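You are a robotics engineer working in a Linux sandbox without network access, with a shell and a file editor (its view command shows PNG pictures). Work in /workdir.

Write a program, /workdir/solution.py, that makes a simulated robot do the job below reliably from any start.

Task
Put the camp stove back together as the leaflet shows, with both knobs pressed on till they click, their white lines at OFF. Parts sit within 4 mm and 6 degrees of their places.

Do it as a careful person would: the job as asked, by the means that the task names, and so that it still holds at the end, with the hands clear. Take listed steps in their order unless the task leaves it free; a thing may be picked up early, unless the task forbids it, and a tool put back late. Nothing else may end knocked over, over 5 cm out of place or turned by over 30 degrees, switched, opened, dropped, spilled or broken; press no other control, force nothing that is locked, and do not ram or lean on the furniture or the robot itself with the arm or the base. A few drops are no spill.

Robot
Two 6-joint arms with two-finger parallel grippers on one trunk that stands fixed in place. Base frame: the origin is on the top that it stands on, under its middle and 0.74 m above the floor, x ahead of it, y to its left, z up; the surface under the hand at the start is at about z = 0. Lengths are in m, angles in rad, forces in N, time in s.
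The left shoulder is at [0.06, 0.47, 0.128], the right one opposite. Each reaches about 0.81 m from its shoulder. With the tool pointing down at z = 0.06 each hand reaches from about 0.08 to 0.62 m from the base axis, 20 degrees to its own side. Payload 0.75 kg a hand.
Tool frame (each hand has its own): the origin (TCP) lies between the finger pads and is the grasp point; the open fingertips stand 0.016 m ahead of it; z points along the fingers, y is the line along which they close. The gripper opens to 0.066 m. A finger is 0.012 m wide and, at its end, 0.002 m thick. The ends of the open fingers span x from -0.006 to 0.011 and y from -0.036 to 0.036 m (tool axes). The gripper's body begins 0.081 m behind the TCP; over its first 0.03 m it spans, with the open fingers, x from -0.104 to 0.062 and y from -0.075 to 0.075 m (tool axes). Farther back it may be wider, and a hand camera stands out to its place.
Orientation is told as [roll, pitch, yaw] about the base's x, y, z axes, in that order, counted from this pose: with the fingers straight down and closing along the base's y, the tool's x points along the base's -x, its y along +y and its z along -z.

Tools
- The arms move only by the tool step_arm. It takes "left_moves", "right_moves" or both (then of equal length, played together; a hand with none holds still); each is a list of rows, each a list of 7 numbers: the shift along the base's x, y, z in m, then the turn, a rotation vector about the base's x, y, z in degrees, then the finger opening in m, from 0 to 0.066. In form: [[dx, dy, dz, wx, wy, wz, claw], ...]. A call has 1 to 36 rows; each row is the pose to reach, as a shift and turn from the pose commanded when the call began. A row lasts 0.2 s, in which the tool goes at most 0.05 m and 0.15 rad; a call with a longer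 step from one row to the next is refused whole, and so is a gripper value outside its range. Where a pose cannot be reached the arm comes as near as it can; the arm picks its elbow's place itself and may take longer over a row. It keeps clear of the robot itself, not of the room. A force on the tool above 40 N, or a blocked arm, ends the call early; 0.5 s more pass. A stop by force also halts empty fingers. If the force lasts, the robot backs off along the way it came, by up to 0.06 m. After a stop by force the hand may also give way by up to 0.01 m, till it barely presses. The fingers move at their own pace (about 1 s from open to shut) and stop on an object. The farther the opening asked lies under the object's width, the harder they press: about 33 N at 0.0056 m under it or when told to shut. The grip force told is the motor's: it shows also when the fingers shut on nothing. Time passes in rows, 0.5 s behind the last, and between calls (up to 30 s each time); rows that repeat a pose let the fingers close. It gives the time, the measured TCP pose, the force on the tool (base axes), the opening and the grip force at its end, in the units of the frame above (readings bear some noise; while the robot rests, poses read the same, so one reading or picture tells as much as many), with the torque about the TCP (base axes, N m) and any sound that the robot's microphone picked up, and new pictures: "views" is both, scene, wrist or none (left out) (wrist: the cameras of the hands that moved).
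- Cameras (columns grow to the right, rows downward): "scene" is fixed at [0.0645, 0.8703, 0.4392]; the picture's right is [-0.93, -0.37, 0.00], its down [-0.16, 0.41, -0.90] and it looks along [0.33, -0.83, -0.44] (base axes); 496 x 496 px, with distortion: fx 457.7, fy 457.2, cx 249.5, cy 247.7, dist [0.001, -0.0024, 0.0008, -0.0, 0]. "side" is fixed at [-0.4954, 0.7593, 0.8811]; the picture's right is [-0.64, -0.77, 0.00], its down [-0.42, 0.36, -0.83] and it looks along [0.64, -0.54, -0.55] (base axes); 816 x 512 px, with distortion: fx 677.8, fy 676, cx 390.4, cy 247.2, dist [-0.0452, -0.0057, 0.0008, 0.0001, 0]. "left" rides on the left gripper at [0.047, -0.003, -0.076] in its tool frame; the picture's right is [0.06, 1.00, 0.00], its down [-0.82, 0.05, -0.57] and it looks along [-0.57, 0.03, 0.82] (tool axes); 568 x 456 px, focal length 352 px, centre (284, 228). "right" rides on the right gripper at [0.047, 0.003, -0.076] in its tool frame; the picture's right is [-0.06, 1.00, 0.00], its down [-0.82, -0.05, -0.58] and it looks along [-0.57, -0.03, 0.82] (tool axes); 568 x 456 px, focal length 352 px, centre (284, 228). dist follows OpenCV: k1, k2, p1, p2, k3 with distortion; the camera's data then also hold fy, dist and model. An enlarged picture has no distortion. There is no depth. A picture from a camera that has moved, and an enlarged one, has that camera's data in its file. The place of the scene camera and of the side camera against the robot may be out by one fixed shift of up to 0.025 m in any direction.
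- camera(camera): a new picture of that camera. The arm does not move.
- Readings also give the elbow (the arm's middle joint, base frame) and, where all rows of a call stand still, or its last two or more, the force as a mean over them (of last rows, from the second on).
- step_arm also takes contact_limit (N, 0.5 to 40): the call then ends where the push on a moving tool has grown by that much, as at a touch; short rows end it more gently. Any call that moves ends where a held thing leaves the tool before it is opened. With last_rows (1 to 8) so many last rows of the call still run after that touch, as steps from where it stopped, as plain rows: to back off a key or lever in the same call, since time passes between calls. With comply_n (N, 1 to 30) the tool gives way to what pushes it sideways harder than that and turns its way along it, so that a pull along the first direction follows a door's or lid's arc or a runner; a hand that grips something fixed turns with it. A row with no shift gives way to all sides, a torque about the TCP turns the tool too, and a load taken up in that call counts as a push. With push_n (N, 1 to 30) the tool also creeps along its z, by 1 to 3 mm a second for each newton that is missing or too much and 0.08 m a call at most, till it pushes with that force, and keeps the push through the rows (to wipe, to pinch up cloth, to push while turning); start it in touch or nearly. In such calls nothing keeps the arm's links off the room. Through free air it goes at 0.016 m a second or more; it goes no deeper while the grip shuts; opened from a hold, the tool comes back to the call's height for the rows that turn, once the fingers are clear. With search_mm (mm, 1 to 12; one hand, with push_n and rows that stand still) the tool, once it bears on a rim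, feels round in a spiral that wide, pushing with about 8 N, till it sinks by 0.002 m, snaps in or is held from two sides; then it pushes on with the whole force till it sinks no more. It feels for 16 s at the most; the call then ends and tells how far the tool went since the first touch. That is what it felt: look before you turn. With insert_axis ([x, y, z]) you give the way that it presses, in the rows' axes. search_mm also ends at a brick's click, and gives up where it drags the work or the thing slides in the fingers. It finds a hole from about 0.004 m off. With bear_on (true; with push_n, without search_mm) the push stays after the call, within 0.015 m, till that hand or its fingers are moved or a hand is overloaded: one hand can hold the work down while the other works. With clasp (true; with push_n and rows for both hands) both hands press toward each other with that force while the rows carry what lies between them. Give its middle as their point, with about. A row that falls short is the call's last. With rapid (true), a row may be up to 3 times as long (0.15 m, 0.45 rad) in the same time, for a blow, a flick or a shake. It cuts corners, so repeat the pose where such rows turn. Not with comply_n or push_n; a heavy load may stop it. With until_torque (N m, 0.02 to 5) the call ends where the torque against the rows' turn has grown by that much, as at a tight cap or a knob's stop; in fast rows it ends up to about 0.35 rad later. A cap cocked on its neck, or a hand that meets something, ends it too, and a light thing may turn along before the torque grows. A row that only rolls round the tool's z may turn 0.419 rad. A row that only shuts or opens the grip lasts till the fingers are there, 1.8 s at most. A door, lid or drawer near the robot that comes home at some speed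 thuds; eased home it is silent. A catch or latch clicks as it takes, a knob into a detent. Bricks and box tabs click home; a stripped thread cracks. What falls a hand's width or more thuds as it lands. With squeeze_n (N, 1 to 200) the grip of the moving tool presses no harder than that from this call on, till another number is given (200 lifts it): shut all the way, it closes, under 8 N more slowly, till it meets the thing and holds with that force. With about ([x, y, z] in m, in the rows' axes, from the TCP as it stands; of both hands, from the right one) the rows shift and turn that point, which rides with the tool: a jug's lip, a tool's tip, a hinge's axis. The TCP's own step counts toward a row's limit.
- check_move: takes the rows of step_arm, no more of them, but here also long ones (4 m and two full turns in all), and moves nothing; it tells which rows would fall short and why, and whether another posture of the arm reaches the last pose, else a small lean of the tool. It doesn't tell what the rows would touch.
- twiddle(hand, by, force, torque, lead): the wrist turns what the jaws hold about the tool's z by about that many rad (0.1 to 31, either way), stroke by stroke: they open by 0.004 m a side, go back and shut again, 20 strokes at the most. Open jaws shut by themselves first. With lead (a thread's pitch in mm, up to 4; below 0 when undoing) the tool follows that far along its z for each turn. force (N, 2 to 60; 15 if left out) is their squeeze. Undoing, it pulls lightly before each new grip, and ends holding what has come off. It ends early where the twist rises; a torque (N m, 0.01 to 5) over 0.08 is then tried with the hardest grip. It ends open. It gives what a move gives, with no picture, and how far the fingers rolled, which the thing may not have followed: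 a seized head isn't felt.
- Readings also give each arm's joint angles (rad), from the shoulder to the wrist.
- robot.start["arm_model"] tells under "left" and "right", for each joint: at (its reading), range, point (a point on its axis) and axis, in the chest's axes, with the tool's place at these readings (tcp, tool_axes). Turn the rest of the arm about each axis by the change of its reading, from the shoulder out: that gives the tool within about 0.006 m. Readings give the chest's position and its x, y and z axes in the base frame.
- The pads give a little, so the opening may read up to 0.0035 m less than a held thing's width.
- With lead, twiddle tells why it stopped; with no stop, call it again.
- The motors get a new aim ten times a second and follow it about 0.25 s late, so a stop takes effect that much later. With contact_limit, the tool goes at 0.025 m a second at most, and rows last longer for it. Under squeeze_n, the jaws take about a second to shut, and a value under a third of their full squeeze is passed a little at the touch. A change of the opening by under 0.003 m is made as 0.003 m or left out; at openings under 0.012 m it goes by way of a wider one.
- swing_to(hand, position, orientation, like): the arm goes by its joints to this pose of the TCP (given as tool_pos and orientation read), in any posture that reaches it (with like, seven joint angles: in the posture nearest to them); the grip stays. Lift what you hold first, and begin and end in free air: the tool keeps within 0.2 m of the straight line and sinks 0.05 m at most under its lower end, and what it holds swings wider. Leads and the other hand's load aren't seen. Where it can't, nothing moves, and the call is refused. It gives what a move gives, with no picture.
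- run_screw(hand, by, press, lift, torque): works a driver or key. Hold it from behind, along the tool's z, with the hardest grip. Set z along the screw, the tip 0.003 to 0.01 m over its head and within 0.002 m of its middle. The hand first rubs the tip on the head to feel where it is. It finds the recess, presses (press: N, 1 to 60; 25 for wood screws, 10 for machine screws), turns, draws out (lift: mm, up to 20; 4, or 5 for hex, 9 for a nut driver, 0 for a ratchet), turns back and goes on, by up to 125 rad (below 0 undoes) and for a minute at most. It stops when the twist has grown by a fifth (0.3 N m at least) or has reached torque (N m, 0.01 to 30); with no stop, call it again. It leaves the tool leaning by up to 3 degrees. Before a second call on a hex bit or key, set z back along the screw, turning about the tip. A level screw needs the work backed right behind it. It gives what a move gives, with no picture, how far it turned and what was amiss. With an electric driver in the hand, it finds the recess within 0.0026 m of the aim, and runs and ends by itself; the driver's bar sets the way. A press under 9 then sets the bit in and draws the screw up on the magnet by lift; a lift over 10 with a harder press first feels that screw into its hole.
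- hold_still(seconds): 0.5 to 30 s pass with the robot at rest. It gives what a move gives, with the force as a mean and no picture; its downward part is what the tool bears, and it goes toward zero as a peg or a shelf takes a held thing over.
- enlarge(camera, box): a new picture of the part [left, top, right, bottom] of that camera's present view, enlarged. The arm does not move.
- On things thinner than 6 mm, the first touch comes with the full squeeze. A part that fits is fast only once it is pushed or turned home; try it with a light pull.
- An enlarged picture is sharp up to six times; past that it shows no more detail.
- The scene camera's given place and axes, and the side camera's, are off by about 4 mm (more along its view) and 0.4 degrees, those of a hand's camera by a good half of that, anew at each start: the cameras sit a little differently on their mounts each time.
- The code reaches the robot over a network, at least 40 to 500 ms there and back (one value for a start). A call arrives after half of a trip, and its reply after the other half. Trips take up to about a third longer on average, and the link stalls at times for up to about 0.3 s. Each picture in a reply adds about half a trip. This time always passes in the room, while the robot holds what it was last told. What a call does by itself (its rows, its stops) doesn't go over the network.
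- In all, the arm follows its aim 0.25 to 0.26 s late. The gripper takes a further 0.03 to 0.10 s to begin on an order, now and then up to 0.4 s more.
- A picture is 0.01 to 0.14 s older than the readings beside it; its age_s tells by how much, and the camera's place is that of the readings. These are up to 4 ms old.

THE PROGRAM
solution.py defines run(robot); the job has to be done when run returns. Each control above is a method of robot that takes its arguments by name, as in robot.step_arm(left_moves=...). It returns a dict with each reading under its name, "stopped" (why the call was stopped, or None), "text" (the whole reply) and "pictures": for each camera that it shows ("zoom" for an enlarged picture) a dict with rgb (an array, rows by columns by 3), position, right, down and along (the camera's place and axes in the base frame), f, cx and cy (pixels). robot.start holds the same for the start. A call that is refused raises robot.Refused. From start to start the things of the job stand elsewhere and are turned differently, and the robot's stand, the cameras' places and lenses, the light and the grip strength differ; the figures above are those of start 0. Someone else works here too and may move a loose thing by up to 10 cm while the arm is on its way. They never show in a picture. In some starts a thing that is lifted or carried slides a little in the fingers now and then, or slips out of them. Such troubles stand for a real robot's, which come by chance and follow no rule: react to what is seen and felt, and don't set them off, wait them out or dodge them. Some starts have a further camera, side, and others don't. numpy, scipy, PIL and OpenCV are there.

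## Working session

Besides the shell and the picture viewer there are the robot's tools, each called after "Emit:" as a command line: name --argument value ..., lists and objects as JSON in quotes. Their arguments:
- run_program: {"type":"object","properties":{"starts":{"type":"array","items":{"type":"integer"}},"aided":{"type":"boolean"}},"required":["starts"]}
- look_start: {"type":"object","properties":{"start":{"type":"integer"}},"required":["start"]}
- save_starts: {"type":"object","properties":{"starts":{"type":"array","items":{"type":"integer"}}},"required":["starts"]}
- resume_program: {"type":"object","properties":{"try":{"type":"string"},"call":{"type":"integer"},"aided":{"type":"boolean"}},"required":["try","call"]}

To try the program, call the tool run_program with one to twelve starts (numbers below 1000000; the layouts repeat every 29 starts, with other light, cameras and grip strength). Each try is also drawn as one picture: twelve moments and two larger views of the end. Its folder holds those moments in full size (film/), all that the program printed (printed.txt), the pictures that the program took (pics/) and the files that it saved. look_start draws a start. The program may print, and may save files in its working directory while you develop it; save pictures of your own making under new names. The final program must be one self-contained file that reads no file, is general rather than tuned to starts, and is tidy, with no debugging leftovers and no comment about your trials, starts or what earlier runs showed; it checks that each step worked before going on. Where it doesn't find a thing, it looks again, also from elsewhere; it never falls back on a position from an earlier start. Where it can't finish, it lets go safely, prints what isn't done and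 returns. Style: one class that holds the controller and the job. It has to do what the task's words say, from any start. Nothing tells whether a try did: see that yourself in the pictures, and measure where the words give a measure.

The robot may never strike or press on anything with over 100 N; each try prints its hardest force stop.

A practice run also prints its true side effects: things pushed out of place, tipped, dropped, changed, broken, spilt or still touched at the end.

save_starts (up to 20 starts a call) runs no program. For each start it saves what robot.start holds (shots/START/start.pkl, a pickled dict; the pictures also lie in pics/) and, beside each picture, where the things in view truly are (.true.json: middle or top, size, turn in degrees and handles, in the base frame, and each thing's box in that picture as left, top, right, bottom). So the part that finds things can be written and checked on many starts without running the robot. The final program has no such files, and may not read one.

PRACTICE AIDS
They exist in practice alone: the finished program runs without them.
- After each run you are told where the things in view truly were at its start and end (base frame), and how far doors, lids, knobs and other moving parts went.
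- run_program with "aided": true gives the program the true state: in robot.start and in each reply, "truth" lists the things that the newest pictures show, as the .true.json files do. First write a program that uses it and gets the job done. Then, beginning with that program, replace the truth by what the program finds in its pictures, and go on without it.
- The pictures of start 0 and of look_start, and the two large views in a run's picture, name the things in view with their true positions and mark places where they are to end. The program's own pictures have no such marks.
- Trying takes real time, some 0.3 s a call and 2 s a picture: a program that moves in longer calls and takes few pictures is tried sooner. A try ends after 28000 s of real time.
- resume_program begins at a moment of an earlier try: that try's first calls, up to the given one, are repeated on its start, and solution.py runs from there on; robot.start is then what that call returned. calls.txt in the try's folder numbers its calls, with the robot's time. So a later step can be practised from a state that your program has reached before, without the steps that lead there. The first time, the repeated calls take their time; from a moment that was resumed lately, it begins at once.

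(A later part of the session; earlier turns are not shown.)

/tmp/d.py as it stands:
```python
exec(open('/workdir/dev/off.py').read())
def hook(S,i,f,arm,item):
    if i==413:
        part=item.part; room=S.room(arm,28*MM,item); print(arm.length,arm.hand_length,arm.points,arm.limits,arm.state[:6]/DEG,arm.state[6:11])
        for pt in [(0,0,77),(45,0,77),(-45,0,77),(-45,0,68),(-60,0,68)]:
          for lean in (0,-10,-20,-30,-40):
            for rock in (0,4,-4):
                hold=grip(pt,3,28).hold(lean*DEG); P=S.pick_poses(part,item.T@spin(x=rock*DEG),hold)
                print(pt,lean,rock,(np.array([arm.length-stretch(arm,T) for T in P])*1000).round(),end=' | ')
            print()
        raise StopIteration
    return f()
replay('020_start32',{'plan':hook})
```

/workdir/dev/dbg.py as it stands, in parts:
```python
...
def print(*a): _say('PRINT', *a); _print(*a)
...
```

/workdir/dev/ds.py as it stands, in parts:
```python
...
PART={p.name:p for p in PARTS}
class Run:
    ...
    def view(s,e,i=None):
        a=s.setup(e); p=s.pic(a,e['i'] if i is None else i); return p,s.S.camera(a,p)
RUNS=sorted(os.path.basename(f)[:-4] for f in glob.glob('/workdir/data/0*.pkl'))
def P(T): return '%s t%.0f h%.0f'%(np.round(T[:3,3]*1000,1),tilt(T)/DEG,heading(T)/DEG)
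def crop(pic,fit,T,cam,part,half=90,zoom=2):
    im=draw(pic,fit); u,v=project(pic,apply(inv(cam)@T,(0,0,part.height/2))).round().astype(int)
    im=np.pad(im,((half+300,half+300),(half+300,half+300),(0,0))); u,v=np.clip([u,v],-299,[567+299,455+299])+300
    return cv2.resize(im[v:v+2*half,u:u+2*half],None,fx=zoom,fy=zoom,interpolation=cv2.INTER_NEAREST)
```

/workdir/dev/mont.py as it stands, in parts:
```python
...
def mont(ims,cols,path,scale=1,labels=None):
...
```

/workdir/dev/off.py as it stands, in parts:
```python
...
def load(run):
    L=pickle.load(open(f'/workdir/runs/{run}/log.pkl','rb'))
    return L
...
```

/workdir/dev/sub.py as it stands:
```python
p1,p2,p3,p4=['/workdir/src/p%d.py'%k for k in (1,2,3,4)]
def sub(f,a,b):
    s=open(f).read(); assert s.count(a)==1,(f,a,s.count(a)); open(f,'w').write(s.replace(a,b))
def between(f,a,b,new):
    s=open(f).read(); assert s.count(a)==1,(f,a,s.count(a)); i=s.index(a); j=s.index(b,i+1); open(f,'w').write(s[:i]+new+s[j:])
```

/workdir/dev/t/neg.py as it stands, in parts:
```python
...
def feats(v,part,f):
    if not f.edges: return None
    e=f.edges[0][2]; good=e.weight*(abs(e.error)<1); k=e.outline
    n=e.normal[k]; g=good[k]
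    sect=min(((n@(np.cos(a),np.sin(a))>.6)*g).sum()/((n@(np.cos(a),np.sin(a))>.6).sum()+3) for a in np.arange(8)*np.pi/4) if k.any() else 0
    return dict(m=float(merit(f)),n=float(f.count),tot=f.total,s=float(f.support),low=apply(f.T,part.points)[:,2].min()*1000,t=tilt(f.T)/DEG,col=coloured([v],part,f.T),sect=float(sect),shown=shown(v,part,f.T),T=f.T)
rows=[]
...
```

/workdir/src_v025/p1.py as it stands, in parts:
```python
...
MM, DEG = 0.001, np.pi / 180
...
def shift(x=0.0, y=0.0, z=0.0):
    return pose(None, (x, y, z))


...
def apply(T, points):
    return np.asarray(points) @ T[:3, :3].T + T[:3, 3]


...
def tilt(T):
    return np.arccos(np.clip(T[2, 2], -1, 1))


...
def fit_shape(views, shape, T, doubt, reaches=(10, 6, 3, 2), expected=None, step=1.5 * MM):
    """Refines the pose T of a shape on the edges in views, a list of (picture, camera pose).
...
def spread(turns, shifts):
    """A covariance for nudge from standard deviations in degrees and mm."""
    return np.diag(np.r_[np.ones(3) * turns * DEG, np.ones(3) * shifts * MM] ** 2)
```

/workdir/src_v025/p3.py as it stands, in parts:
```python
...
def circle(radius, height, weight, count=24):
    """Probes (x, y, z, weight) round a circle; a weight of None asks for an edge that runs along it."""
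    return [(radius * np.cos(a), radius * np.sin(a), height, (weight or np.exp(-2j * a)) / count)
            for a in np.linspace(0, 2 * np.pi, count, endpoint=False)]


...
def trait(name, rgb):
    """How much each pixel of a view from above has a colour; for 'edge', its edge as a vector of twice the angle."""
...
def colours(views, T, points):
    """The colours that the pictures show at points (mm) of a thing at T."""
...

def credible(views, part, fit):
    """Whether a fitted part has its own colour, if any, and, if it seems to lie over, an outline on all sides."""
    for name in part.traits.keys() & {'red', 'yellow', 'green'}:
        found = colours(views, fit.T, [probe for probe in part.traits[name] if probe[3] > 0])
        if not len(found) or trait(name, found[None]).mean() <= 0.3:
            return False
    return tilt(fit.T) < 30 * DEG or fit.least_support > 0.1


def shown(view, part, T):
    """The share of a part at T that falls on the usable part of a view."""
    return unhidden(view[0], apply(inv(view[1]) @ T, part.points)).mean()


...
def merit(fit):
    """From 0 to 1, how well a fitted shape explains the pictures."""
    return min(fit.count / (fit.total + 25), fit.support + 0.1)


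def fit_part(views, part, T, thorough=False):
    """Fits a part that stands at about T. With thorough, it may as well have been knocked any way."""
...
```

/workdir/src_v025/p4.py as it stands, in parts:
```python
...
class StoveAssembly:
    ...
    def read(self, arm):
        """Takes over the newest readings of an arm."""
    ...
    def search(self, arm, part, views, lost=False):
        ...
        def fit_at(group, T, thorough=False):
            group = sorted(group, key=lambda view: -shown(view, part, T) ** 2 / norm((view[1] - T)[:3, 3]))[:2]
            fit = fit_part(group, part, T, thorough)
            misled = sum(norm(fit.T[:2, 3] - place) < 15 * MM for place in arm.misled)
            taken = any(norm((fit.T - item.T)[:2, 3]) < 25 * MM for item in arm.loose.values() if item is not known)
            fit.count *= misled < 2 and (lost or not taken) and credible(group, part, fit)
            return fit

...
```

View /tmp/a.png

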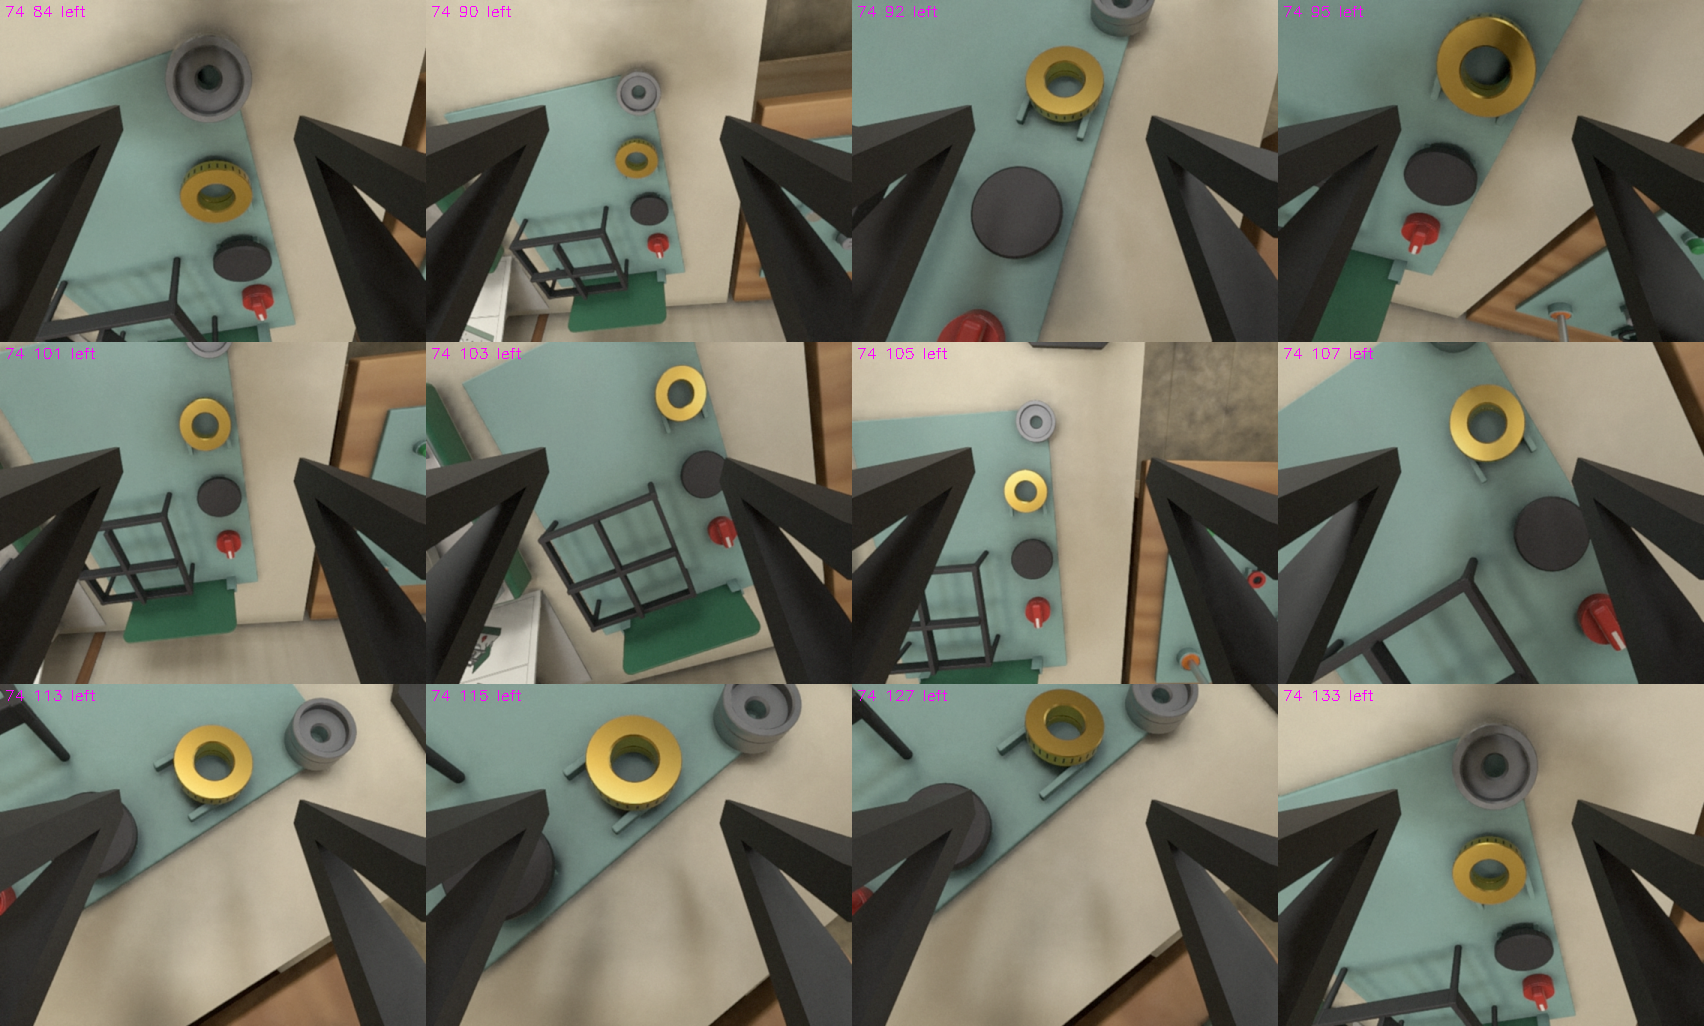

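```bash
cd /workdir && cat dev/harvest2.py | head -40; (python dev/harvest2.py 025_start{74,58,60,61,62,64} > /tmp/h0.txt 2>&1 & python dev/harvest2.py 025_start{65,68,70,71,72,75} > /tmp/h1.txt 2>&1; wait); tail -n 3 /tmp/h0.txt /tmp/h1.txt
```

```text
"""harvest2.py EXTRA RUN...: looks of runs that had a dev extra"""
exec(open('/workdir/dev/off.py').read())
for run in sys.argv[1:]:
    text=open(f'/workdir/runs/{run}/solution.py').read()
    head,rest=text.split('# ======== development only'); G={}; exec(compile(head,run,'exec'),G); G['_say']=lambda *a:None; G['print']=G['_say']
    extra=rest[rest.index("open('trace.txt'"):].split('\n',1)[1]; G['_job']=lambda r:G['StoveAssembly'](r).run(); exec(extra,G)
    R=Replay(load(run)); R.log=[]; C=G['StoveAssembly']; out=[]
    def snap(S,arm,what,**k):
        out.append(dict(i=R.i,arm=arm.name,what=what,q=arm.q.copy(),width=arm.width,state=arm.state.copy(),doubt=arm.doubt.copy(),mount=arm.mount.copy(),
            loose={n:it.T.copy() for n,it in arm.loose.items()},placed=[list(a.placed) for a in S.arms],last=arm.last_seen,**k))
    def wrap(name,before,after):
        f=getattr(C,name)
        def g(S,*a,**k):
            c=before(S,*a)
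            try: r=f(S,*a,**k)
            except Exception: after(S,c,None,*a); raise
            after(S,c,(r,),*a); return r
        setattr(C,name,g)
    wrap('picture',lambda *a:0,lambda S,c,r,arm,*a:snap(S,arm,'look'))
    wrap('sight_stove',lambda *a:0,lambda S,c,r,arm,*a:snap(S,arm,'look'))
    for n in('refit','inspect'): wrap(n,lambda S,arm,item:(item.T.copy(),R.i+1),lambda S,c,r,arm,item,n=n:(snap(S,arm,n,part=item.part.name,before=c[0],**({'after':item.T.copy()} if r else {})),out[-1].update(i=c[1])))
    try: G['_job'](R)
    except StopIteration: pass
    pickle.dump(out,open(f'/workdir/data/{run}.pkl','wb')); print(run,len(out))
==> /tmp/h0.txt <==
025_start61 216
025_start62 236
025_start64 230

==> /tmp/h1.txt <==
025_start71 252
025_start72 230
025_start75 234
```

```bash
cd /workdir && cat > dev/t/b74.py <<'E'
exec(open('/workdir/dev/ds.py').read())
R=Run('025_start74'); part=PART['burner base']; ims=[]
e0=[e for e in R.E if e['what']=='inspect' and e['i']==84][0]; T0=e0['before']
def show(tag,v,f):
    print(tag,'m%.2f n%d/%d s%.2f l%.2f'%(merit(f),f.count,f.total,f.support,f.least_support),P(f.T),'low%.0f'%(apply(f.T,part.points)[:,2].min()*1000),credible([v],part,f))
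    ims.append(crop(v[0],f,f.T,v[1],part,70,3))
for i in (84,90,105,133):
    v=R.view(R.looks[i,'left'])
    show('%d plain'%i,v,fit_part([v],part,T0)); show('%d thorough'%i,v,fit_part([v],part,T0,True))
    show('%d local'%i,v,fit_shape([v],part.shape,shift(.2521,.4242,.0079),spread(10,6),(9,5,3,2)))
mont(ims,3,'/tmp/a.png',1)
E
python dev/t/b74.py
```

```text
84 plain m0.37 n229/418 s0.27 l0.02 [254.9 432.8   7.6] t1 h1 low7 True
84 thorough m0.37 n229/418 s0.27 l0.02 [254.9 432.8   7.6] t1 h1 low7 True
84 local m0.15 n66/415 s0.17 l0.10 [253.4 423.8   5.7] t4 h-0 low4 True
90 plain m0.53 n238/425 s0.43 l0.33 [254.9 433.3   6.7] t1 h1 low6 True
90 thorough m0.53 n238/425 s0.43 l0.33 [254.9 433.3   6.7] t1 h1 low6 True
90 local m0.29 n130/425 s0.37 l0.09 [253.5 423.    7.7] t18 h0 low0 True
105 plain m0.64 n262/386 s0.61 l0.33 [253.5 433.4   7.1] t1 h-0 low7 True
105 thorough m0.64 n262/386 s0.61 l0.33 [253.5 433.4   7.1] t1 h-0 low7 True
105 local m0.36 n175/424 s0.26 l0.05 [253.1 431.1   4.4] t11 h-4 low-0 True
133 plain m0.42 n69/143 s0.48 l0.24 [248.9 424.8  27.6] t163 h166 low2 True
133 thorough m0.46 n223/421 s0.36 l0.21 [252.1 424.    7.7] t1 h-20 low7 True
133 local m0.47 n221/421 s0.37 l0.20 [252.1 424.    7.7] t1 h0 low7 True
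```

View /tmp/a.png

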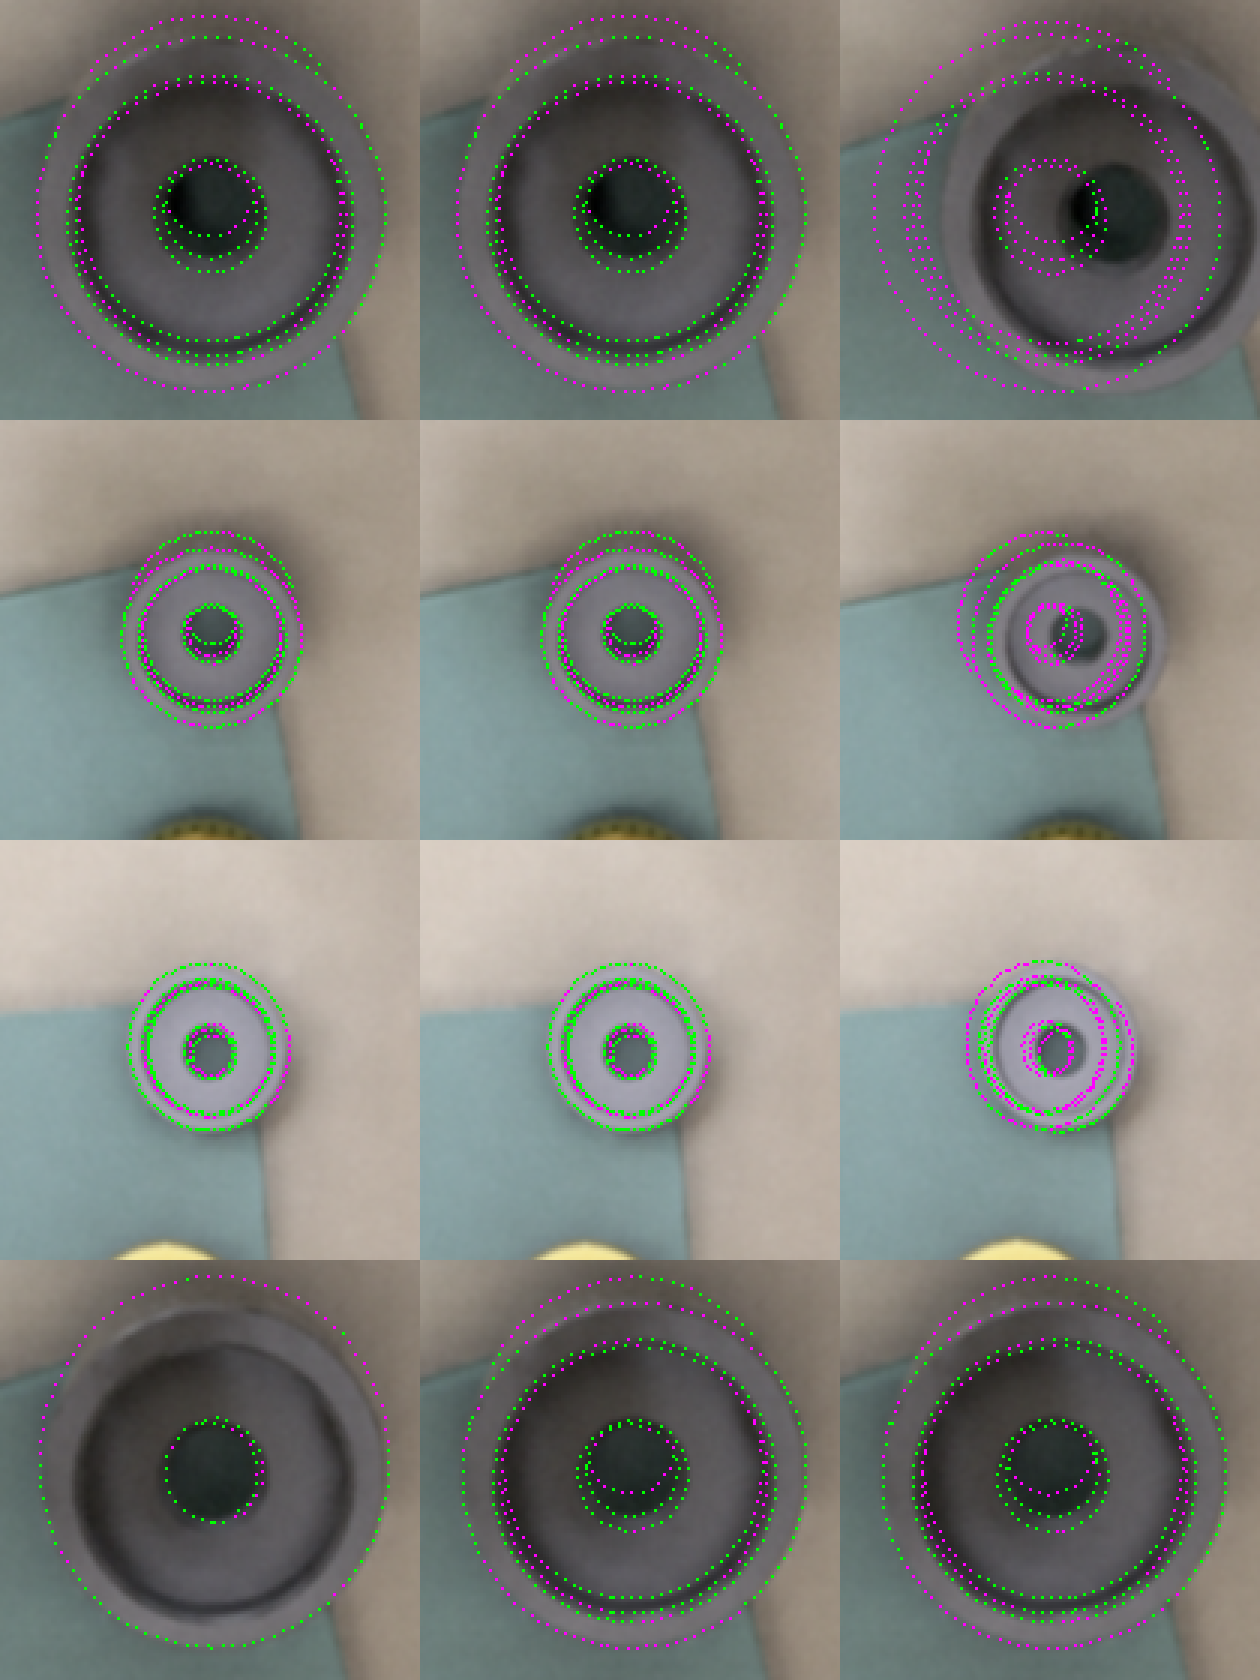

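```bash
cd /workdir && sed -i "s/col=coloured(\[v\],part,f.T)/col=credible([v],part,f)/" dev/t/neg.py && (timeout 570 python dev/t/neg.py 025_start{58,60,61,62,64,74} > /tmp/n0.txt 2>&1 & timeout 570 python dev/t/neg.py 025_start{65,68,70,71,72,75} > /tmp/n1.txt 2>&1; wait); cat /tmp/n0.txt /tmp/n1.txt; ls /tmp/neg_*
cat > dev/t/neg3.py <<'E'
import pickle,numpy as np,glob
rows=sum((pickle.load(open(f,'rb')) for f in glob.glob('/tmp/neg_*.pkl')),[])
for name in dict.fromkeys(r[3] for r in rows):
    R=[r for r in rows if r[3]==name and r[4]]
    print('==',name)
    for cap in (.1,.2,.3,1):
        m=lambda f:min(f['n']/(f['tot']+25),f['s']+cap)
        ok=lambda f:f['col'] and (f['t']<30 or f['sect']>.1)
        print('  cap',cap,'pos',np.round(sorted(m(r[4]) for r in R if r[0]==1)[:6],2),'neg',np.round(sorted(m(r[4]) for r in R if r[0]==0 and r[5]>12 and ok(r[4]))[-8:],2))
E
python dev/t/neg3.py
```

```text
/tmp/neg_024_start30.pkl
/tmp/neg_024_start44.pkl
/tmp/neg_025_start58.pkl
/tmp/neg_025_start65.pkl
== drip ring
  cap 0.1 pos [0.21 0.4  0.42 0.44 0.45 0.45] neg [0.15 0.16 0.16 0.16 0.16 0.17 0.17 0.2 ]
  cap 0.2 pos [0.28 0.4  0.42 0.44 0.45 0.45] neg [0.15 0.16 0.16 0.16 0.16 0.17 0.17 0.2 ]
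  cap 0.3 pos [0.28 0.4  0.42 0.44 0.45 0.45] neg [0.15 0.16 0.16 0.16 0.16 0.17 0.17 0.2 ]
  cap 1 pos [0.28 0.4  0.42 0.44 0.45 0.45] neg [0.15 0.16 0.16 0.16 0.16 0.17 0.17 0.2 ]
== burner base
  cap 0.1 pos [0.43 0.46 0.5  0.53 0.55 0.55] neg [0.47 0.49 0.55]
  cap 0.2 pos [0.48 0.5  0.55 0.56 0.56 0.57] neg [0.47 0.49 0.55]
  cap 0.3 pos [0.48 0.5  0.55 0.56 0.57 0.58] neg [0.47 0.49 0.55]
  cap 1 pos [0.48 0.5  0.55 0.56 0.57 0.58] neg [0.47 0.49 0.55]
== flame ring
  cap 0.1 pos [0.65 0.66 0.67 0.67 0.67 0.68] neg []
  cap 0.2 pos [0.65 0.66 0.67 0.67 0.67 0.68] neg []
  cap 0.3 pos [0.65 0.66 0.67 0.67 0.67 0.68] neg []
  cap 1 pos [0.65 0.66 0.67 0.67 0.67 0.68] neg []
== burner disc
  cap 0.1 pos [0.58 0.58 0.62 0.62 0.62 0.63] neg [0.16 0.17 0.19 0.24 0.26 0.26 0.27 0.29]
  cap 0.2 pos [0.58 0.58 0.62 0.62 0.62 0.63] neg [0.16 0.17 0.19 0.24 0.26 0.26 0.27 0.29]
  cap 0.3 pos [0.58 0.58 0.62 0.62 0.62 0.63] neg [0.16 0.17 0.19 0.24 0.26 0.26 0.27 0.29]
  cap 1 pos [0.58 0.58 0.62 0.62 0.62 0.63] neg [0.16 0.17 0.19 0.24 0.26 0.26 0.27 0.29]
== pan support
  cap 0.1 pos [0.59 0.78 0.8  0.8  0.81 0.81] neg [0.71 0.73 0.75 0.75 0.76 0.76 0.76 0.76]
  cap 0.2 pos [0.59 0.78 0.8  0.8  0.81 0.81] neg [0.71 0.73 0.75 0.75 0.76 0.76 0.76 0.76]
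  cap 0.3 pos [0.59 0.78 0.8  0.8  0.81 0.81] neg [0.71 0.73 0.75 0.75 0.76 0.76 0.76 0.76]
  cap 1 pos [0.59 0.78 0.8  0.8  0.81 0.81] neg [0.71 0.73 0.75 0.75 0.76 0.76 0.76 0.76]
== knob
  cap 0.1 pos [0.56 0.62 0.64 0.66 0.68 0.7 ] neg []
  cap 0.2 pos [0.56 0.62 0.64 0.66 0.68 0.7 ] neg []
  cap 0.3 pos [0.56 0.62 0.64 0.66 0.68 0.7 ] neg []
  cap 1 pos [0.56 0.62 0.64 0.66 0.68 0.7 ] neg []
== wind shield
  cap 0.1 pos [0.21 0.69 0.78 0.78 0.78 0.78] neg [0.48 0.49 0.5  0.51 0.51 0.51 0.59 0.63]
  cap 0.2 pos [0.21 0.69 0.78 0.78 0.78 0.78] neg [0.48 0.49 0.5  0.51 0.51 0.51 0.59 0.63]
  cap 0.3 pos [0.21 0.69 0.78 0.78 0.78 0.78] neg [0.48 0.49 0.5  0.51 0.51 0.51 0.59 0.63]
  cap 1 pos [0.21 0.69 0.78 0.78 0.78 0.78] neg [0.48 0.49 0.5  0.51 0.51 0.51 0.59 0.63]
```

```bash
cd /workdir && python - <<'E'
exec(open('/workdir/dev/sub.py').read())
sub(p3,"fit.support + 0.1)","fit.support + 0.2)")
between(p3,'def credible(views, part, fit):','def shown(', '''def credible(views, part, fit):
    """Whether a fitted part has the right colour and, if it seems to lie over, an outline on all sides."""
    for name in ('red', 'yellow', 'green'):
        own = [probe for probe in part.traits.get(name, ()) if probe[3] > 0]
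        found = colours(views, fit.T, own or circle(16, 9, 1))
        if (own or part.small) and bool(own) != (len(found) > 0 and trait(name, found[None]).mean() > 0.3):
            return False
    return tilt(fit.T) < 30 * DEG or fit.least_support > 0.1


''')
sub(p4,'''            taken = any(norm((fit.T - item.T)[:2, 3]) < 25 * MM for item in arm.loose.values() if item is not known)
            fit.count *= misled < 2 and (lost or not taken) and credible(group, part, fit)
''','''            taken = any(not lost or item.part.small and merit(fit_part(group, item.part, item.T)) > 0.5
                        for item in arm.loose.values() if item is not known and norm((fit.T - item.T)[:2, 3]) < 25 * MM)
            fit.count *= misled < 2 and not taken and credible(group, part, fit)
''')
E
cat > dev/t/ref.py <<'E'
exec(open('/workdir/dev/ds.py').read())
import collections
stat=collections.defaultdict(list)
for run in RUNS[int(sys.argv[1])::2]:
    if run[:3] not in ('021','024','025'): continue
    R=Run(run)
    for e in R.E:
        if e['what'] not in('inspect','refit') or (e['i'],e['arm']) not in R.looks: continue
        part=PART[e['part']]; v=R.view(R.looks[e['i'],e['arm']])
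        f=fit_part([v],part,e['before'])
        if e['what']=='inspect' and merit(f)<part.sure: f=fit_part([v],part,e['before'],True)
        c=credible([v],part,f)
        if 'after' in e: stat[part.name,e['what']].append(merit(f))
        if 'after' not in e or not c or merit(f)<.45 or tilt(f.T)>.6: print(run,e['i'],e['what'],part.name,'after' in e,'cred',c,'m%.2f n%d/%d'%(merit(f),f.count,f.total),'least%.2f'%f.least_support,P(f.T),'was',P(e['before']))
for k,v in sorted(stat.items()): print(k,len(v),np.round(np.percentile(v,[0,5,50]),2))
E
(timeout 570 python dev/t/ref.py 0 > /tmp/c0.txt 2>&1 &  timeout 570 python dev/t/ref.py 1 > /tmp/c1.txt 2>&1; wait); cat /tmp/c0.txt /tmp/c1.txt | sed 's/  */ /g'
```

```text
021_start34 235 refit burner disc True cred True m0.44 n130/274 least0.22 [398.4 63.7 97.4] t10 h-45 was [397.9 63.8 97.5] t10 h-45
021_start34 297 refit pan support False cred True m0.09 n61/679 least0.03 [492.4 283.4 15.4] t4 h-6 was [498.9 284.8 6.2] t0 h1
021_start38 87 refit burner base False cred True m0.75 n325/411 least0.37 [198. 436. 4.4] t13 h4 was [198.9 435.3 4.8] t12 h4
021_start38 189 refit flame ring False cred True m0.71 n302/404 least0.45 [ 359.6 -509. 8.4] t0 h-1 was [ 364.1 -514.8 9.8] t0 h-1
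021_start38 247 refit burner disc False cred True m0.73 n215/270 least0.91 [ 439.4 -507.2 8.3] t0 h1 was [ 445.6 -513.1 8. ] t9 h1
021_start38 316 refit pan support False cred True m0.90 n548/583 least0.92 [ 491.1 -376.4 6.1] t0 h1 was [ 494.2 -380.1 7.3] t0 h2
021_start38 395 refit knob False cred True m0.78 n160/181 least0.77 [ 559.2 -543.8 5.2] t22 h148 was [ 565.3 -548.6 6. ] t27 h-96
021_start38 403 refit knob False cred True m0.80 n188/211 least0.72 [ 559.1 -543.6 5.5] t23 h150 was [ 558.2 -545. 14.1] t8 h-169
021_start38 442 refit knob False cred True m0.82 n192/211 least0.83 [ 559. -543.7 5.7] t23 h149 was [ 558.1 -545.4 13.4] t8 h-175
021_start38 450 refit knob False cred True m0.81 n190/211 least0.74 [ 558.9 -543.8 5.7] t23 h149 was [ 557.5 -545. 14.4] t8 h-177
021_start38 489 refit knob False cred True m0.78 n183/210 least0.72 [ 558.9 -543.5 5.6] t23 h150 was [ 557.7 -544.5 14.1] t9 h-171
021_start38 553 refit wind shield True cred False m0.67 n73/86 least0.00 [581.2 321.5 6. ] t5 h90 was [573.4 321.7 6.5] t0 h91
021_start38 595 refit wind shield False cred True m0.79 n274/325 least0.64 [ 604.2 -413.5 6.1] t0 h91 was [ 609.4 -415.8 4.2] t0 h92
021_start38 604 refit wind shield True cred False m0.71 n79/87 least0.00 [ 611.4 -413.8 5.1] t4 h92 was [ 604. -413.9 5.5] t0 h91
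021_start44 49 refit drip ring False cred True m0.71 n293/386 least0.17 [ 332.5 -403.5 7.1] t1 h3 was [ 330.3 -403.3 5.7] t2 h3
021_start44 219 refit flame ring True cred True m0.66 n247/353 least0.72 [ 368.7 -451. 23.1] t179 h75 was [ 369. -452.4 2.1] t8 h10
021_start44 221 refit flame ring True cred True m0.59 n219/346 least0.57 [ 369.1 -450.8 23.4] t179 h129 was [ 368.5 -450.8 0.7] t0 h12
021_start44 235 refit flame ring True cred True m0.61 n227/350 least0.64 [ 374.6 -444.4 23.1] t179 h62 was [ 376.4 -447. -1.4] t15 h-7
021_start44 238 refit flame ring True cred True m0.53 n195/348 least0.39 [ 375.2 -443.9 22.8] t180 h-164 was [ 374.5 -444.2 0.7] t3 h-4
021_start44 279 refit flame ring True cred True m0.62 n233/354 least0.67 [ 398.8 -185.7 104. ] t179 h-172 was [ 400.5 -184.2 79.6] t9 h44
021_start44 281 refit flame ring True cred True m0.63 n236/348 least0.62 [ 399. -186.1 104.2] t180 h-35 was [ 399.3 -185.6 80.5] t4 h44
021_start44 354 refit burner disc False cred False m0.09 n25/248 least0.00 [ 352.2 -547.8 24.9] t133 h-25 was [ 358.8 -540.1 10.7] t2 h0
021_start48 62 refit drip ring False cred True m0.38 n154/380 least0.24 [ 322.3 -345.4 5. ] t3 h1 was [ 319.6 -347.7 6.3] t1 h1
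021_start48 419 refit wind shield True cred False m0.64 n70/86 least0.00 [609.1 338.2 4.4] t4 h91 was [602.4 337.4 5.4] t0 h91
021_start48 456 refit wind shield True cred False m0.65 n125/168 least0.00 [ 603.5 -391.3 5. ] t0 h90 was [ 602.6 -393.8 9.6] t1 h91
021_start51 339 refit knob False cred True m0.69 n132/167 least0.69 [ 537.9 -539.1 5.4] t26 h88 was [ 542.3 -545. 4.8] t35 h-45
021_start51 349 refit knob False cred True m0.75 n147/172 least0.65 [ 537.8 -539.7 5.7] t25 h87 was [ 538.4 -545.2 8.5] t24 h-48
021_start51 390 refit knob False cred True m0.72 n146/179 least0.70 [ 537.5 -540.2 5.3] t23 h86 was [ 539.3 -543.8 7.7] t24 h-50
021_start51 400 refit knob False cred True m0.64 n119/162 least0.58 [ 537.6 -539.8 5.6] t24 h87 was [ 537.1 -544.6 9. ] t23 h-47
021_start51 441 refit knob False cred True m0.65 n135/185 least0.48 [ 537.3 -539.8 6.1] t25 h88 was [ 537.4 -542.2 7.3] t12 h28
021_start51 449 refit knob False cred True m0.66 n139/185 least0.52 [ 537.1 -539.8 6. ] t25 h88 was [ 537.8 -542.5 14.7] t13 h29
021_start51 488 refit knob False cred True m0.69 n142/182 least0.60 [ 537.5 -539.4 6.2] t25 h87 was [ 538.4 -542.2 14.7] t14 h32
021_start51 521 refit wind shield True cred False m0.42 n76/154 least0.00 [605.9 344.6 8.6] t4 h91 was [598.9 339.5 5.8] t0 h92
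021_start51 555 refit wind shield True cred False m0.63 n156/221 least0.00 [ 606.7 -410.5 2.3] t1 h92 was [ 606.7 -410.7 6.1] t0 h92
021_start53 385 refit wind shield True cred False m0.62 n152/220 least0.00 [609.5 346.1 5.4] t0 h94 was [609.8 348.3 6.6] t0 h94
021_start53 421 refit wind shield True cred False m0.61 n86/116 least0.00 [ 630.1 -452.8 1.4] t4 h81 was [ 622.9 -457.3 5.1] t0 h82
024_start30 419 refit wind shield True cred False m0.62 n77/101 least0.00 [ 623.2 -387. 5.6] t4 h90 was [ 617. -388.7 7.1] t0 h90
024_start37 359 refit wind shield True cred False m0.70 n132/165 least0.00 [595.8 400.1 4.5] t1 h94 was [596. 401.7 6.7] t0 h95
024_start37 400 refit wind shield True cred False m0.62 n119/168 least0.00 [ 598.9 -361.5 3.3] t2 h89 was [ 596. -363.3 5.4] t0 h90
024_start40 406 refit wind shield True cred False m0.71 n76/83 least0.00 [559.5 376.7 5.6] t5 h89 was [552.3 376.1 5.7] t0 h89
024_start40 446 refit wind shield True cred False m0.70 n89/104 least0.00 [ 563.3 -345.3 6.6] t5 h91 was [ 555.9 -343.6 7. ] t0 h91
024_start51 370 refit wind shield True cred False m0.74 n139/164 least0.00 [604.2 336.2 2.9] t4 h92 was [597.1 339.5 5.7] t0 h92
024_start51 413 refit wind shield True cred False m0.59 n143/216 least0.00 [ 607.2 -408.6 1.1] t2 h93 was [ 607.7 -408.6 5.9] t0 h93
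024_start55 390 refit wind shield True cred False m0.65 n127/170 least0.00 [589.8 363.5 3.7] t0 h89 was [590.2 366.7 6.3] t0 h88
024_start55 427 refit wind shield True cred False m0.65 n80/98 least0.00 [ 622.2 -352.7 4.2] t4 h91 was [ 615.6 -354.5 5.3] t0 h90
025_start58 368 refit wind shield True cred False m0.79 n125/134 least0.00 [595.7 319. 6.7] t5 h90 was [588.8 318.2 6.2] t0 h89
025_start58 408 refit wind shield True cred False m0.77 n85/86 least0.00 [ 612.6 -413.2 5.4] t4 h87 was [ 606.1 -412.4 6.2] t0 h87
025_start61 339 refit wind shield True cred False m0.77 n148/168 least0.00 [570.1 411.1 6.4] t0 h97 was [570.7 410.8 6. ] t0 h97
025_start61 380 refit wind shield True cred False m0.62 n150/219 least0.00 [ 622.5 -367.4 7.2] t1 h91 was [ 623.7 -366.4 5.7] t0 h91
025_start64 248 refit burner disc False cred True m0.46 n119/232 least0.14 [401.3 -88. 111.2] t179 h14 was [401.3 -88.2 91.8] t0 h-30
025_start64 385 refit wind shield True cred False m0.86 n166/168 least0.00 [614.6 372.8 2.6] t4 h92 was [607.8 376.5 7.2] t0 h92
025_start68 45 refit drip ring False cred True m0.06 n15/234 least0.00 [ 320.9 -366.3 5.8] t0 h-9 was [ 314.4 -360.9 6.6] t0 h-9
025_start68 402 refit wind shield True cred False m0.62 n69/88 least0.00 [603.8 310.7 6.4] t5 h89 was [597.2 310.9 7.2] t0 h89
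025_start68 442 refit wind shield True cred False m0.60 n122/177 least0.00 [ 596.8 -400.5 1.5] t0 h90 was [ 596.8 -406.4 6.7] t0 h90
025_start71 454 refit wind shield True cred False m0.66 n110/141 least0.00 [616. 348.3 2.5] t5 h94 was [608. 356. 6.7] t0 h94
025_start71 511 refit wind shield True cred False m0.72 n142/172 least0.00 [ 603.3 -399.2 -6.2] t4 h90 was [ 595.8 -402.3 6.1] t0 h90
025_start74 84 inspect burner base False cred True m0.47 n229/418 least0.02 [254.9 432.8 7.6] t1 h1 was [254.1 432.2 7.2] t1 h0
025_start74 92 inspect burner base True cred False m0.53 n113/191 least0.14 [350.2 425.3 40. ] t112 h-61 was [336.7 418.7 29.2] t168 h-66
025_start74 95 refit burner base False cred False m0.39 n83/189 least0.28 [340.2 421.5 39.7] t159 h-56 was [350.2 425.3 40. ] t112 h-61
025_start74 107 inspect burner base False cred False m0.28 n62/194 least0.02 [343.7 425.1 53.2] t146 h-15 was [334.4 423.8 56.9] t166 h-113
025_start74 113 inspect burner base True cred False m0.57 n119/183 least0.25 [344.1 426.6 42.5] t180 h37 was [343.3 418.4 44.9] t179 h-69
025_start74 115 refit burner base True cred False m0.57 n119/183 least0.20 [343.3 425.6 39.4] t180 h81 was [344.1 426.6 42.5] t180 h37
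025_start74 127 inspect burner base False cred False m0.28 n59/185 least0.11 [338.7 424.5 45.9] t166 h-94 was [343.3 425.6 39.4] t180 h76
025_start74 453 refit wind shield True cred False m0.66 n112/145 least0.00 [616.1 344.3 1.6] t5 h96 was [608.2 351.2 6.2] t0 h96
025_start74 473 refit wind shield True cred False m0.76 n102/110 least0.00 [618.3 349.1 3. ] t1 h96 was [611.8 352.4 6.3] t4 h96
025_start74 520 refit wind shield True cred False m0.81 n125/131 least0.00 [ 613.6 -409.4 0.9] t5 h87 was [ 606. -415.9 6.4] t0 h87
('burner base', 'inspect') 25 [0.49 0.52 0.64]
('burner base', 'refit') 48 [0.5 0.57 0.68]
('burner disc', 'inspect') 23 [0.58 0.59 0.71]
('burner disc', 'refit') 63 [0.44 0.59 0.68]
('drip ring', 'inspect') 25 [0.55 0.68 0.76]
('drip ring', 'refit') 48 [0.59 0.63 0.71]
('flame ring', 'inspect') 22 [0.66 0.67 0.72]
('flame ring', 'refit') 52 [0.53 0.61 0.79]
('knob', 'inspect') 28 [0.62 0.65 0.73]
('knob', 'refit') 46 [0.61 0.69 0.74]
('pan support', 'inspect') 22 [0.78 0.8 0.87]
('pan support', 'refit') 38 [0.5 0.53 0.82]
('wind shield', 'inspect') 23 [0.78 0.79 0.79]
('wind shield', 'refit') 39 [0.42 0.6 0.7 ]
021_start37 44 refit drip ring False cred True m0.71 n317/424 least0.29 [ 312.6 -313.7 6.4] t0 h6 was [ 313.4 -315.1 8. ] t2 h6
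021_start37 294 refit pan support False cred True m0.09 n70/775 least0.02 [ 486.4 -318.2 4.2] t2 h0 was [ 482.8 -320.1 5.3] t0 h-0
021_start37 446 refit pan support False cred True m0.07 n59/793 least0.04 [ 453.2 -296.7 4.4] t6 h-34 was [ 452.2 -301.3 6.7] t5 h-33
021_start42 125 refit burner base False cred True m0.63 n280/422 least0.55 [238.9 425.9 7.6] t20 h3 was [239.1 425.4 8.1] t20 h5
021_start42 299 refit burner disc False cred True m0.65 n167/232 least0.58 [ 432.3 -536.7 3.5] t22 h12 was [ 431.9 -534.9 3.4] t16 h6
021_start42 516 refit wind shield True cred False m0.73 n149/180 least0.00 [615. 349.1 2.8] t4 h94 was [607.6 355.4 6.6] t0 h94
021_start42 551 refit wind shield True cred False m0.52 n70/111 least0.00 [ 602.9 -399.5 2.6] t4 h90 was [ 595.8 -401.7 5.3] t0 h90
021_start47 18 refit drip ring False cred True m0.80 n383/452 least0.49 [313.9 267.6 9. ] t0 h-2 was [314.1 265. 4.4] t6 h-2
021_start47 370 refit wind shield True cred False m0.77 n159/182 least0.00 [593.9 317. 0.5] t0 h93 was [593.9 322.7 6.8] t0 h93
021_start47 407 refit wind shield True cred False m0.53 n129/220 least0.00 [ 621.6 -440.5 3.6] t0 h85 was [ 622.2 -441.7 5.3] t0 h85
021_start50 67 refit drip ring False cred True m0.68 n278/383 least0.09 [ 341.8 -357.2 8.4] t1 h1 was [ 340. -357.6 5.8] t0 h1
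021_start50 164 refit burner base False cred False m0.07 n14/177 least0.00 [354.1 2.8 74.7] t168 h-147 was [346.9 -5.6 76.8] t28 h1
021_start50 450 refit wind shield True cred False m0.62 n153/223 least0.00 [605.7 335.9 2. ] t1 h88 was [606. 336.6 5.7] t0 h89
021_start50 493 refit wind shield True cred False m0.77 n82/83 least0.00 [ 621.7 -438.5 6.2] t5 h83 was [ 615. -437. 6.9] t0 h83
021_start52 217 refit burner disc True cred True m0.43 n122/258 least0.25 [398.2 58.2 92.6] t12 h-45 was [397.2 59.9 92.6] t0 h-44
021_start52 398 refit wind shield True cred False m0.39 n76/174 least0.00 [612.2 339.9 6.5] t3 h89 was [607.3 339.7 6.7] t1 h89
021_start52 441 refit wind shield True cred False m0.73 n138/165 least0.00 [ 604.6 -420.7 0.8] t1 h87 was [ 604.7 -426. 5. ] t0 h87
021_start57 166 refit flame ring False cred False m0.07 n27/352 least0.01 [ 306.2 -446.2 20.8] t164 h166 was [ 301.7 -443.7 9.2] t1 h4
021_start57 362 refit knob False cred True m0.71 n147/182 least0.62 [ 470.1 -486.5 5.4] t19 h-176 was [ 470.3 -486.8 8.7] t4 h-148
021_start57 472 refit wind shield True cred False m0.73 n141/169 least0.00 [ 550.6 -348.3 -0.2] t1 h90 was [ 550.4 -355.3 6.7] t0 h90
024_start34 402 refit wind shield True cred False m0.66 n74/87 least0.00 [619. 328.6 5.3] t4 h91 was [612.2 327.7 6.2] t0 h91
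024_start34 446 refit wind shield True cred False m0.51 n124/220 least0.00 [ 605.7 -403.3 3.7] t1 h91 was [ 605.9 -403.6 5.5] t0 h91
024_start38 317 refit knob False cred False m0.00 n0/64 least0.00 [507.4 392.2 32.8] t180 h17 was [507. 392.2 7.6] t1 h127
024_start38 438 refit wind shield True cred False m0.76 n91/95 least0.00 [580.4 318. 4.1] t5 h90 was [573. 319.7 6.3] t0 h90
024_start38 478 refit wind shield True cred False m0.73 n84/91 least0.00 [ 615.1 -414.7 4.4] t4 h92 was [ 608.5 -415.5 5.7] t0 h92
024_start44 70 inspect burner base True cred False m0.53 n80/125 least0.00 [206. 373. 7.8] t67 h1 was [212.4 373.8 4.2] t13 h2
024_start44 72 refit burner base True cred False m0.55 n85/132 least0.00 [210.1 373.2 -4.8] t77 h8 was [206. 373. 7.8] t67 h1
024_start44 83 inspect burner base True cred False m0.51 n76/126 least0.00 [207.8 383.3 -0.2] t91 h30 was [210.1 373.2 -4.8] t77 h1
024_start44 85 refit burner base True cred False m0.54 n81/125 least0.00 [207.8 382.2 -0.6] t85 h30 was [207.8 383.3 -0.2] t91 h30
024_start44 97 inspect burner base True cred False m0.53 n81/127 least0.00 [208.4 368.5 -3.7] t83 h117 was [207.8 382.2 -0.6] t85 h30
024_start44 99 refit burner base False cred False m0.36 n90/222 least0.00 [209.7 367.2 -1.3] t74 h123 was [208.4 368.5 -3.7] t83 h117
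024_start44 393 refit wind shield True cred False m0.25 n53/187 least0.00 [593. 277.7 2.9] t3 h90 was [597.1 281.1 -3.4] t2 h90
024_start44 452 refit wind shield True cred False m0.79 n107/110 least0.00 [ 618.2 -457.4 -0. ] t3 h87 was [ 612.1 -463.1 6.3] t0 h87
024_start54 413 refit wind shield True cred False m0.69 n136/172 least0.00 [595.2 371.1 2.3] t0 h92 was [595.4 376.1 6.7] t0 h92
024_start54 471 refit wind shield True cred False m0.74 n97/107 least0.00 [ 607.8 -348.6 4.1] t4 h90 was [ 601.3 -350.8 6.5] t0 h91
024_start56 399 refit wind shield True cred False m0.68 n93/112 least0.00 [607.5 301.5 1.5] t4 h87 was [601.4 308.1 6.7] t0 h87
024_start56 438 refit wind shield True cred False m0.73 n79/85 least0.00 [ 616.6 -392.3 6.3] t4 h91 was [ 610.1 -392. 7. ] t0 h91
025_start60 369 refit knob False cred False m0.00 n0/80 least0.00 [522.2 420.6 40.7] t179 h-89 was [521.4 419.4 9.1] t0 h0
025_start60 444 refit wind shield True cred False m0.55 n131/215 least0.00 [608.9 329.5 5.8] t0 h90 was [609.5 330. 7.7] t0 h90
025_start60 483 refit wind shield True cred False m0.69 n134/170 least0.00 [ 592.8 -385. 0.1] t0 h91 was [ 593.4 -394.2 6.6] t0 h91
025_start62 333 refit knob False cred True m0.74 n158/189 least0.70 [515.9 473. 8.3] t1 h4 was [515.9 473.2 7.4] t2 h-175
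025_start62 439 refit wind shield True cred False m0.80 n98/98 least0.00 [622.7 421.2 5. ] t4 h99 was [615.7 422.8 6.2] t0 h99
025_start65 395 refit wind shield True cred False m0.78 n87/87 least0.00 [583.4 329.9 6.3] t5 h92 was [575.5 329.5 8.1] t0 h92
025_start65 436 refit wind shield True cred False m0.42 n90/191 least0.00 [ 554.5 -452.8 6.6] t5 h92 was [ 547.5 -453.4 5.5] t0 h92
025_start70 355 refit wind shield True cred False m0.66 n70/82 least0.00 [567.1 389.6 5.6] t5 h92 was [559.7 387.9 6.5] t0 h92
025_start70 393 refit wind shield True cred False m0.73 n137/164 least0.00 [ 574. -349. 2.1] t1 h89 was [ 573.1 -353.7 7.5] t0 h89
025_start72 49 refit drip ring False cred True m0.10 n28/273 least0.00 [ 325.6 -330.4 17.7] t1 h0 was [ 327.4 -330.4 8.1] t0 h0
025_start72 375 refit wind shield True cred False m0.82 n163/173 least0.00 [603.5 385. 0. ] t5 h93 was [595.5 394.2 7.5] t0 h94
025_start72 413 refit wind shield True cred False m0.45 n109/218 least0.00 [ 606.1 -390. 5.1] t1 h87 was [ 608.3 -387.9 7. ] t0 h87
025_start75 431 refit wind shield True cred False m0.67 n128/166 least0.00 [548.8 327.5 4.3] t3 h90 was [554.5 328.9 5.9] t0 h90
025_start75 468 refit wind shield True cred False m0.71 n135/166 least0.00 [ 545.8 -399.9 2.8] t1 h92 was [ 546. -403.1 6.3] t0 h92
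('burner base', 'inspect') 26 [0.51 0.53 0.69]
('burner base', 'refit') 54 [0.47 0.54 0.69]
('burner disc', 'inspect') 22 [0.62 0.63 0.69]
('burner disc', 'refit') 48 [0.43 0.6 0.68]
('drip ring', 'inspect') 23 [0.68 0.71 0.78]
('drip ring', 'refit') 46 [0.48 0.6 0.71]
('flame ring', 'inspect') 23 [0.65 0.67 0.73]
('flame ring', 'refit') 50 [0.64 0.66 0.79]
('knob', 'inspect') 31 [0.58 0.69 0.76]
('knob', 'refit') 52 [0.51 0.67 0.74]
('pan support', 'inspect') 23 [0.59 0.81 0.89]
('pan support', 'refit') 45 [0.49 0.53 0.84]
('wind shield', 'inspect') 23 [0.69 0.78 0.79]
('wind shield', 'refit') 43 [0.25 0.42 0.73]
```

```bash
cd /workdir && awk '/DONE left burner disc/{f=1} f{print substr($0,1,180)} /DONE right burner disc/{exit}' runs/025_start64/trace.txt | tail -14; grep -h "^# placed" runs/025_*/trace.txt | python -c "
import sys,re,numpy as np
R=np.array([[float(x) for x in re.findall(r'-?\d+\.\d*',l)] for l in sys.stdin])
print(len(R)); t=np.hypot(R[:,0],R[:,1]); s=np.hypot(R[:,3],R[:,4])
for n,v in (('tilt',t),('side',s),('z',R[:,5]),('m',R[:,6])): print(n,np.round(np.percentile(v,[0,2,10,50,90,98,100]),2))"
```

```text
#225 t317 approach short 0.1 aside 0.1
#229 t326 measure_held True seen+ m0.70 w55.3 rot[ -0.8 -25.4  -0.5] pos[  1.9  -0.2 -23.8] off rot[-3.5 -5.1  0.8] pos[-1.6 -1.  35.4]
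#231 t328 approach short 0.9 aside 0.4
#232 t329 measure_held True seen+ m0.43 w55.3 rot[ -0.5 -19.   -0.4] pos[  1.2  -0.1 -24.1] off rot[ 0.7  6.8 -0.1] pos[-0.7 -0.1 16.9]
#237 t335 approach short -0.9 aside 1.0
#240 t338 measure_held True seen+ m0.41 w55.3 rot[ -0.5 -18.1  -0.4] pos[  1.1  -0.1 -23.9] off rot[ 0.6  1.  -0.1] pos[ 1.3 -0.8 -0.3]
# placed rot[3.3 3.7 0.4] pos[ 0.6 -0.4 -2.6] 0.5
#244 t343 plan right burner disc w57 lean -0 pick 105 place 45
#246 t350 inspect [401.3 -88.2  91.8] tilt 0 head -30
#246 t350 plan right burner disc w57 lean -0 pick 120 place 45
#248 refit SETBACK it is not where it was
#248 pick SETBACK it is not where it was
#254 t363 search right burner disc [402.9 -88.   90.7] tilt 1 head -1
#255 t366 install DONE right burner disc
144
tilt [0.   0.   0.1  0.22 0.71 1.08 4.96]
side [0.   0.14 0.22 0.67 1.28 1.55 2.14]
z [-2.6  -2.2  -1.7  -1.25 -0.4   0.31  0.9 ]
m [0.43 0.46 0.53 0.69 0.78 0.81 0.83]
```

```bash
cd /workdir && for r in runs/01[5-9]_* runs/02[0145]_*; do [ -f $r/trace.txt ] && awk -v r=${r#runs/} '/ plan /{p=$4" "$5" "$6} /(pick|place|set_down) SETBACK it slipped/{print r, p, $1, $2}' $r/trace.txt; done; ls -d runs/01[5-9]_* runs/02[0145]_* | wc -l
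```

```text
016_start7 left burner disc #267 place
017_start11 left pan support #246 place
017_start28 right pan support #271 pick
020_start39 right wind shield #435 pick
020_start46 left drip ring #26 pick
020_start46 right burner base #130 place
021_start42 left flame ring #204 pick
021_start44 right flame ring #207 place
021_start44 right flame ring #227 place
021_start44 right burner disc #590 pick
021_start50 right burner base #156 pick
024_start40 left drip ring #26 place
024_start44 left wind shield #398 pick
024_start51 right drip ring #56 place
024_start56 left burner base #79 pick
024_start56 right flame ring #189 place
025_start74 left wind shield #462 pick
025_start75 left pan support #267 pick
58
```

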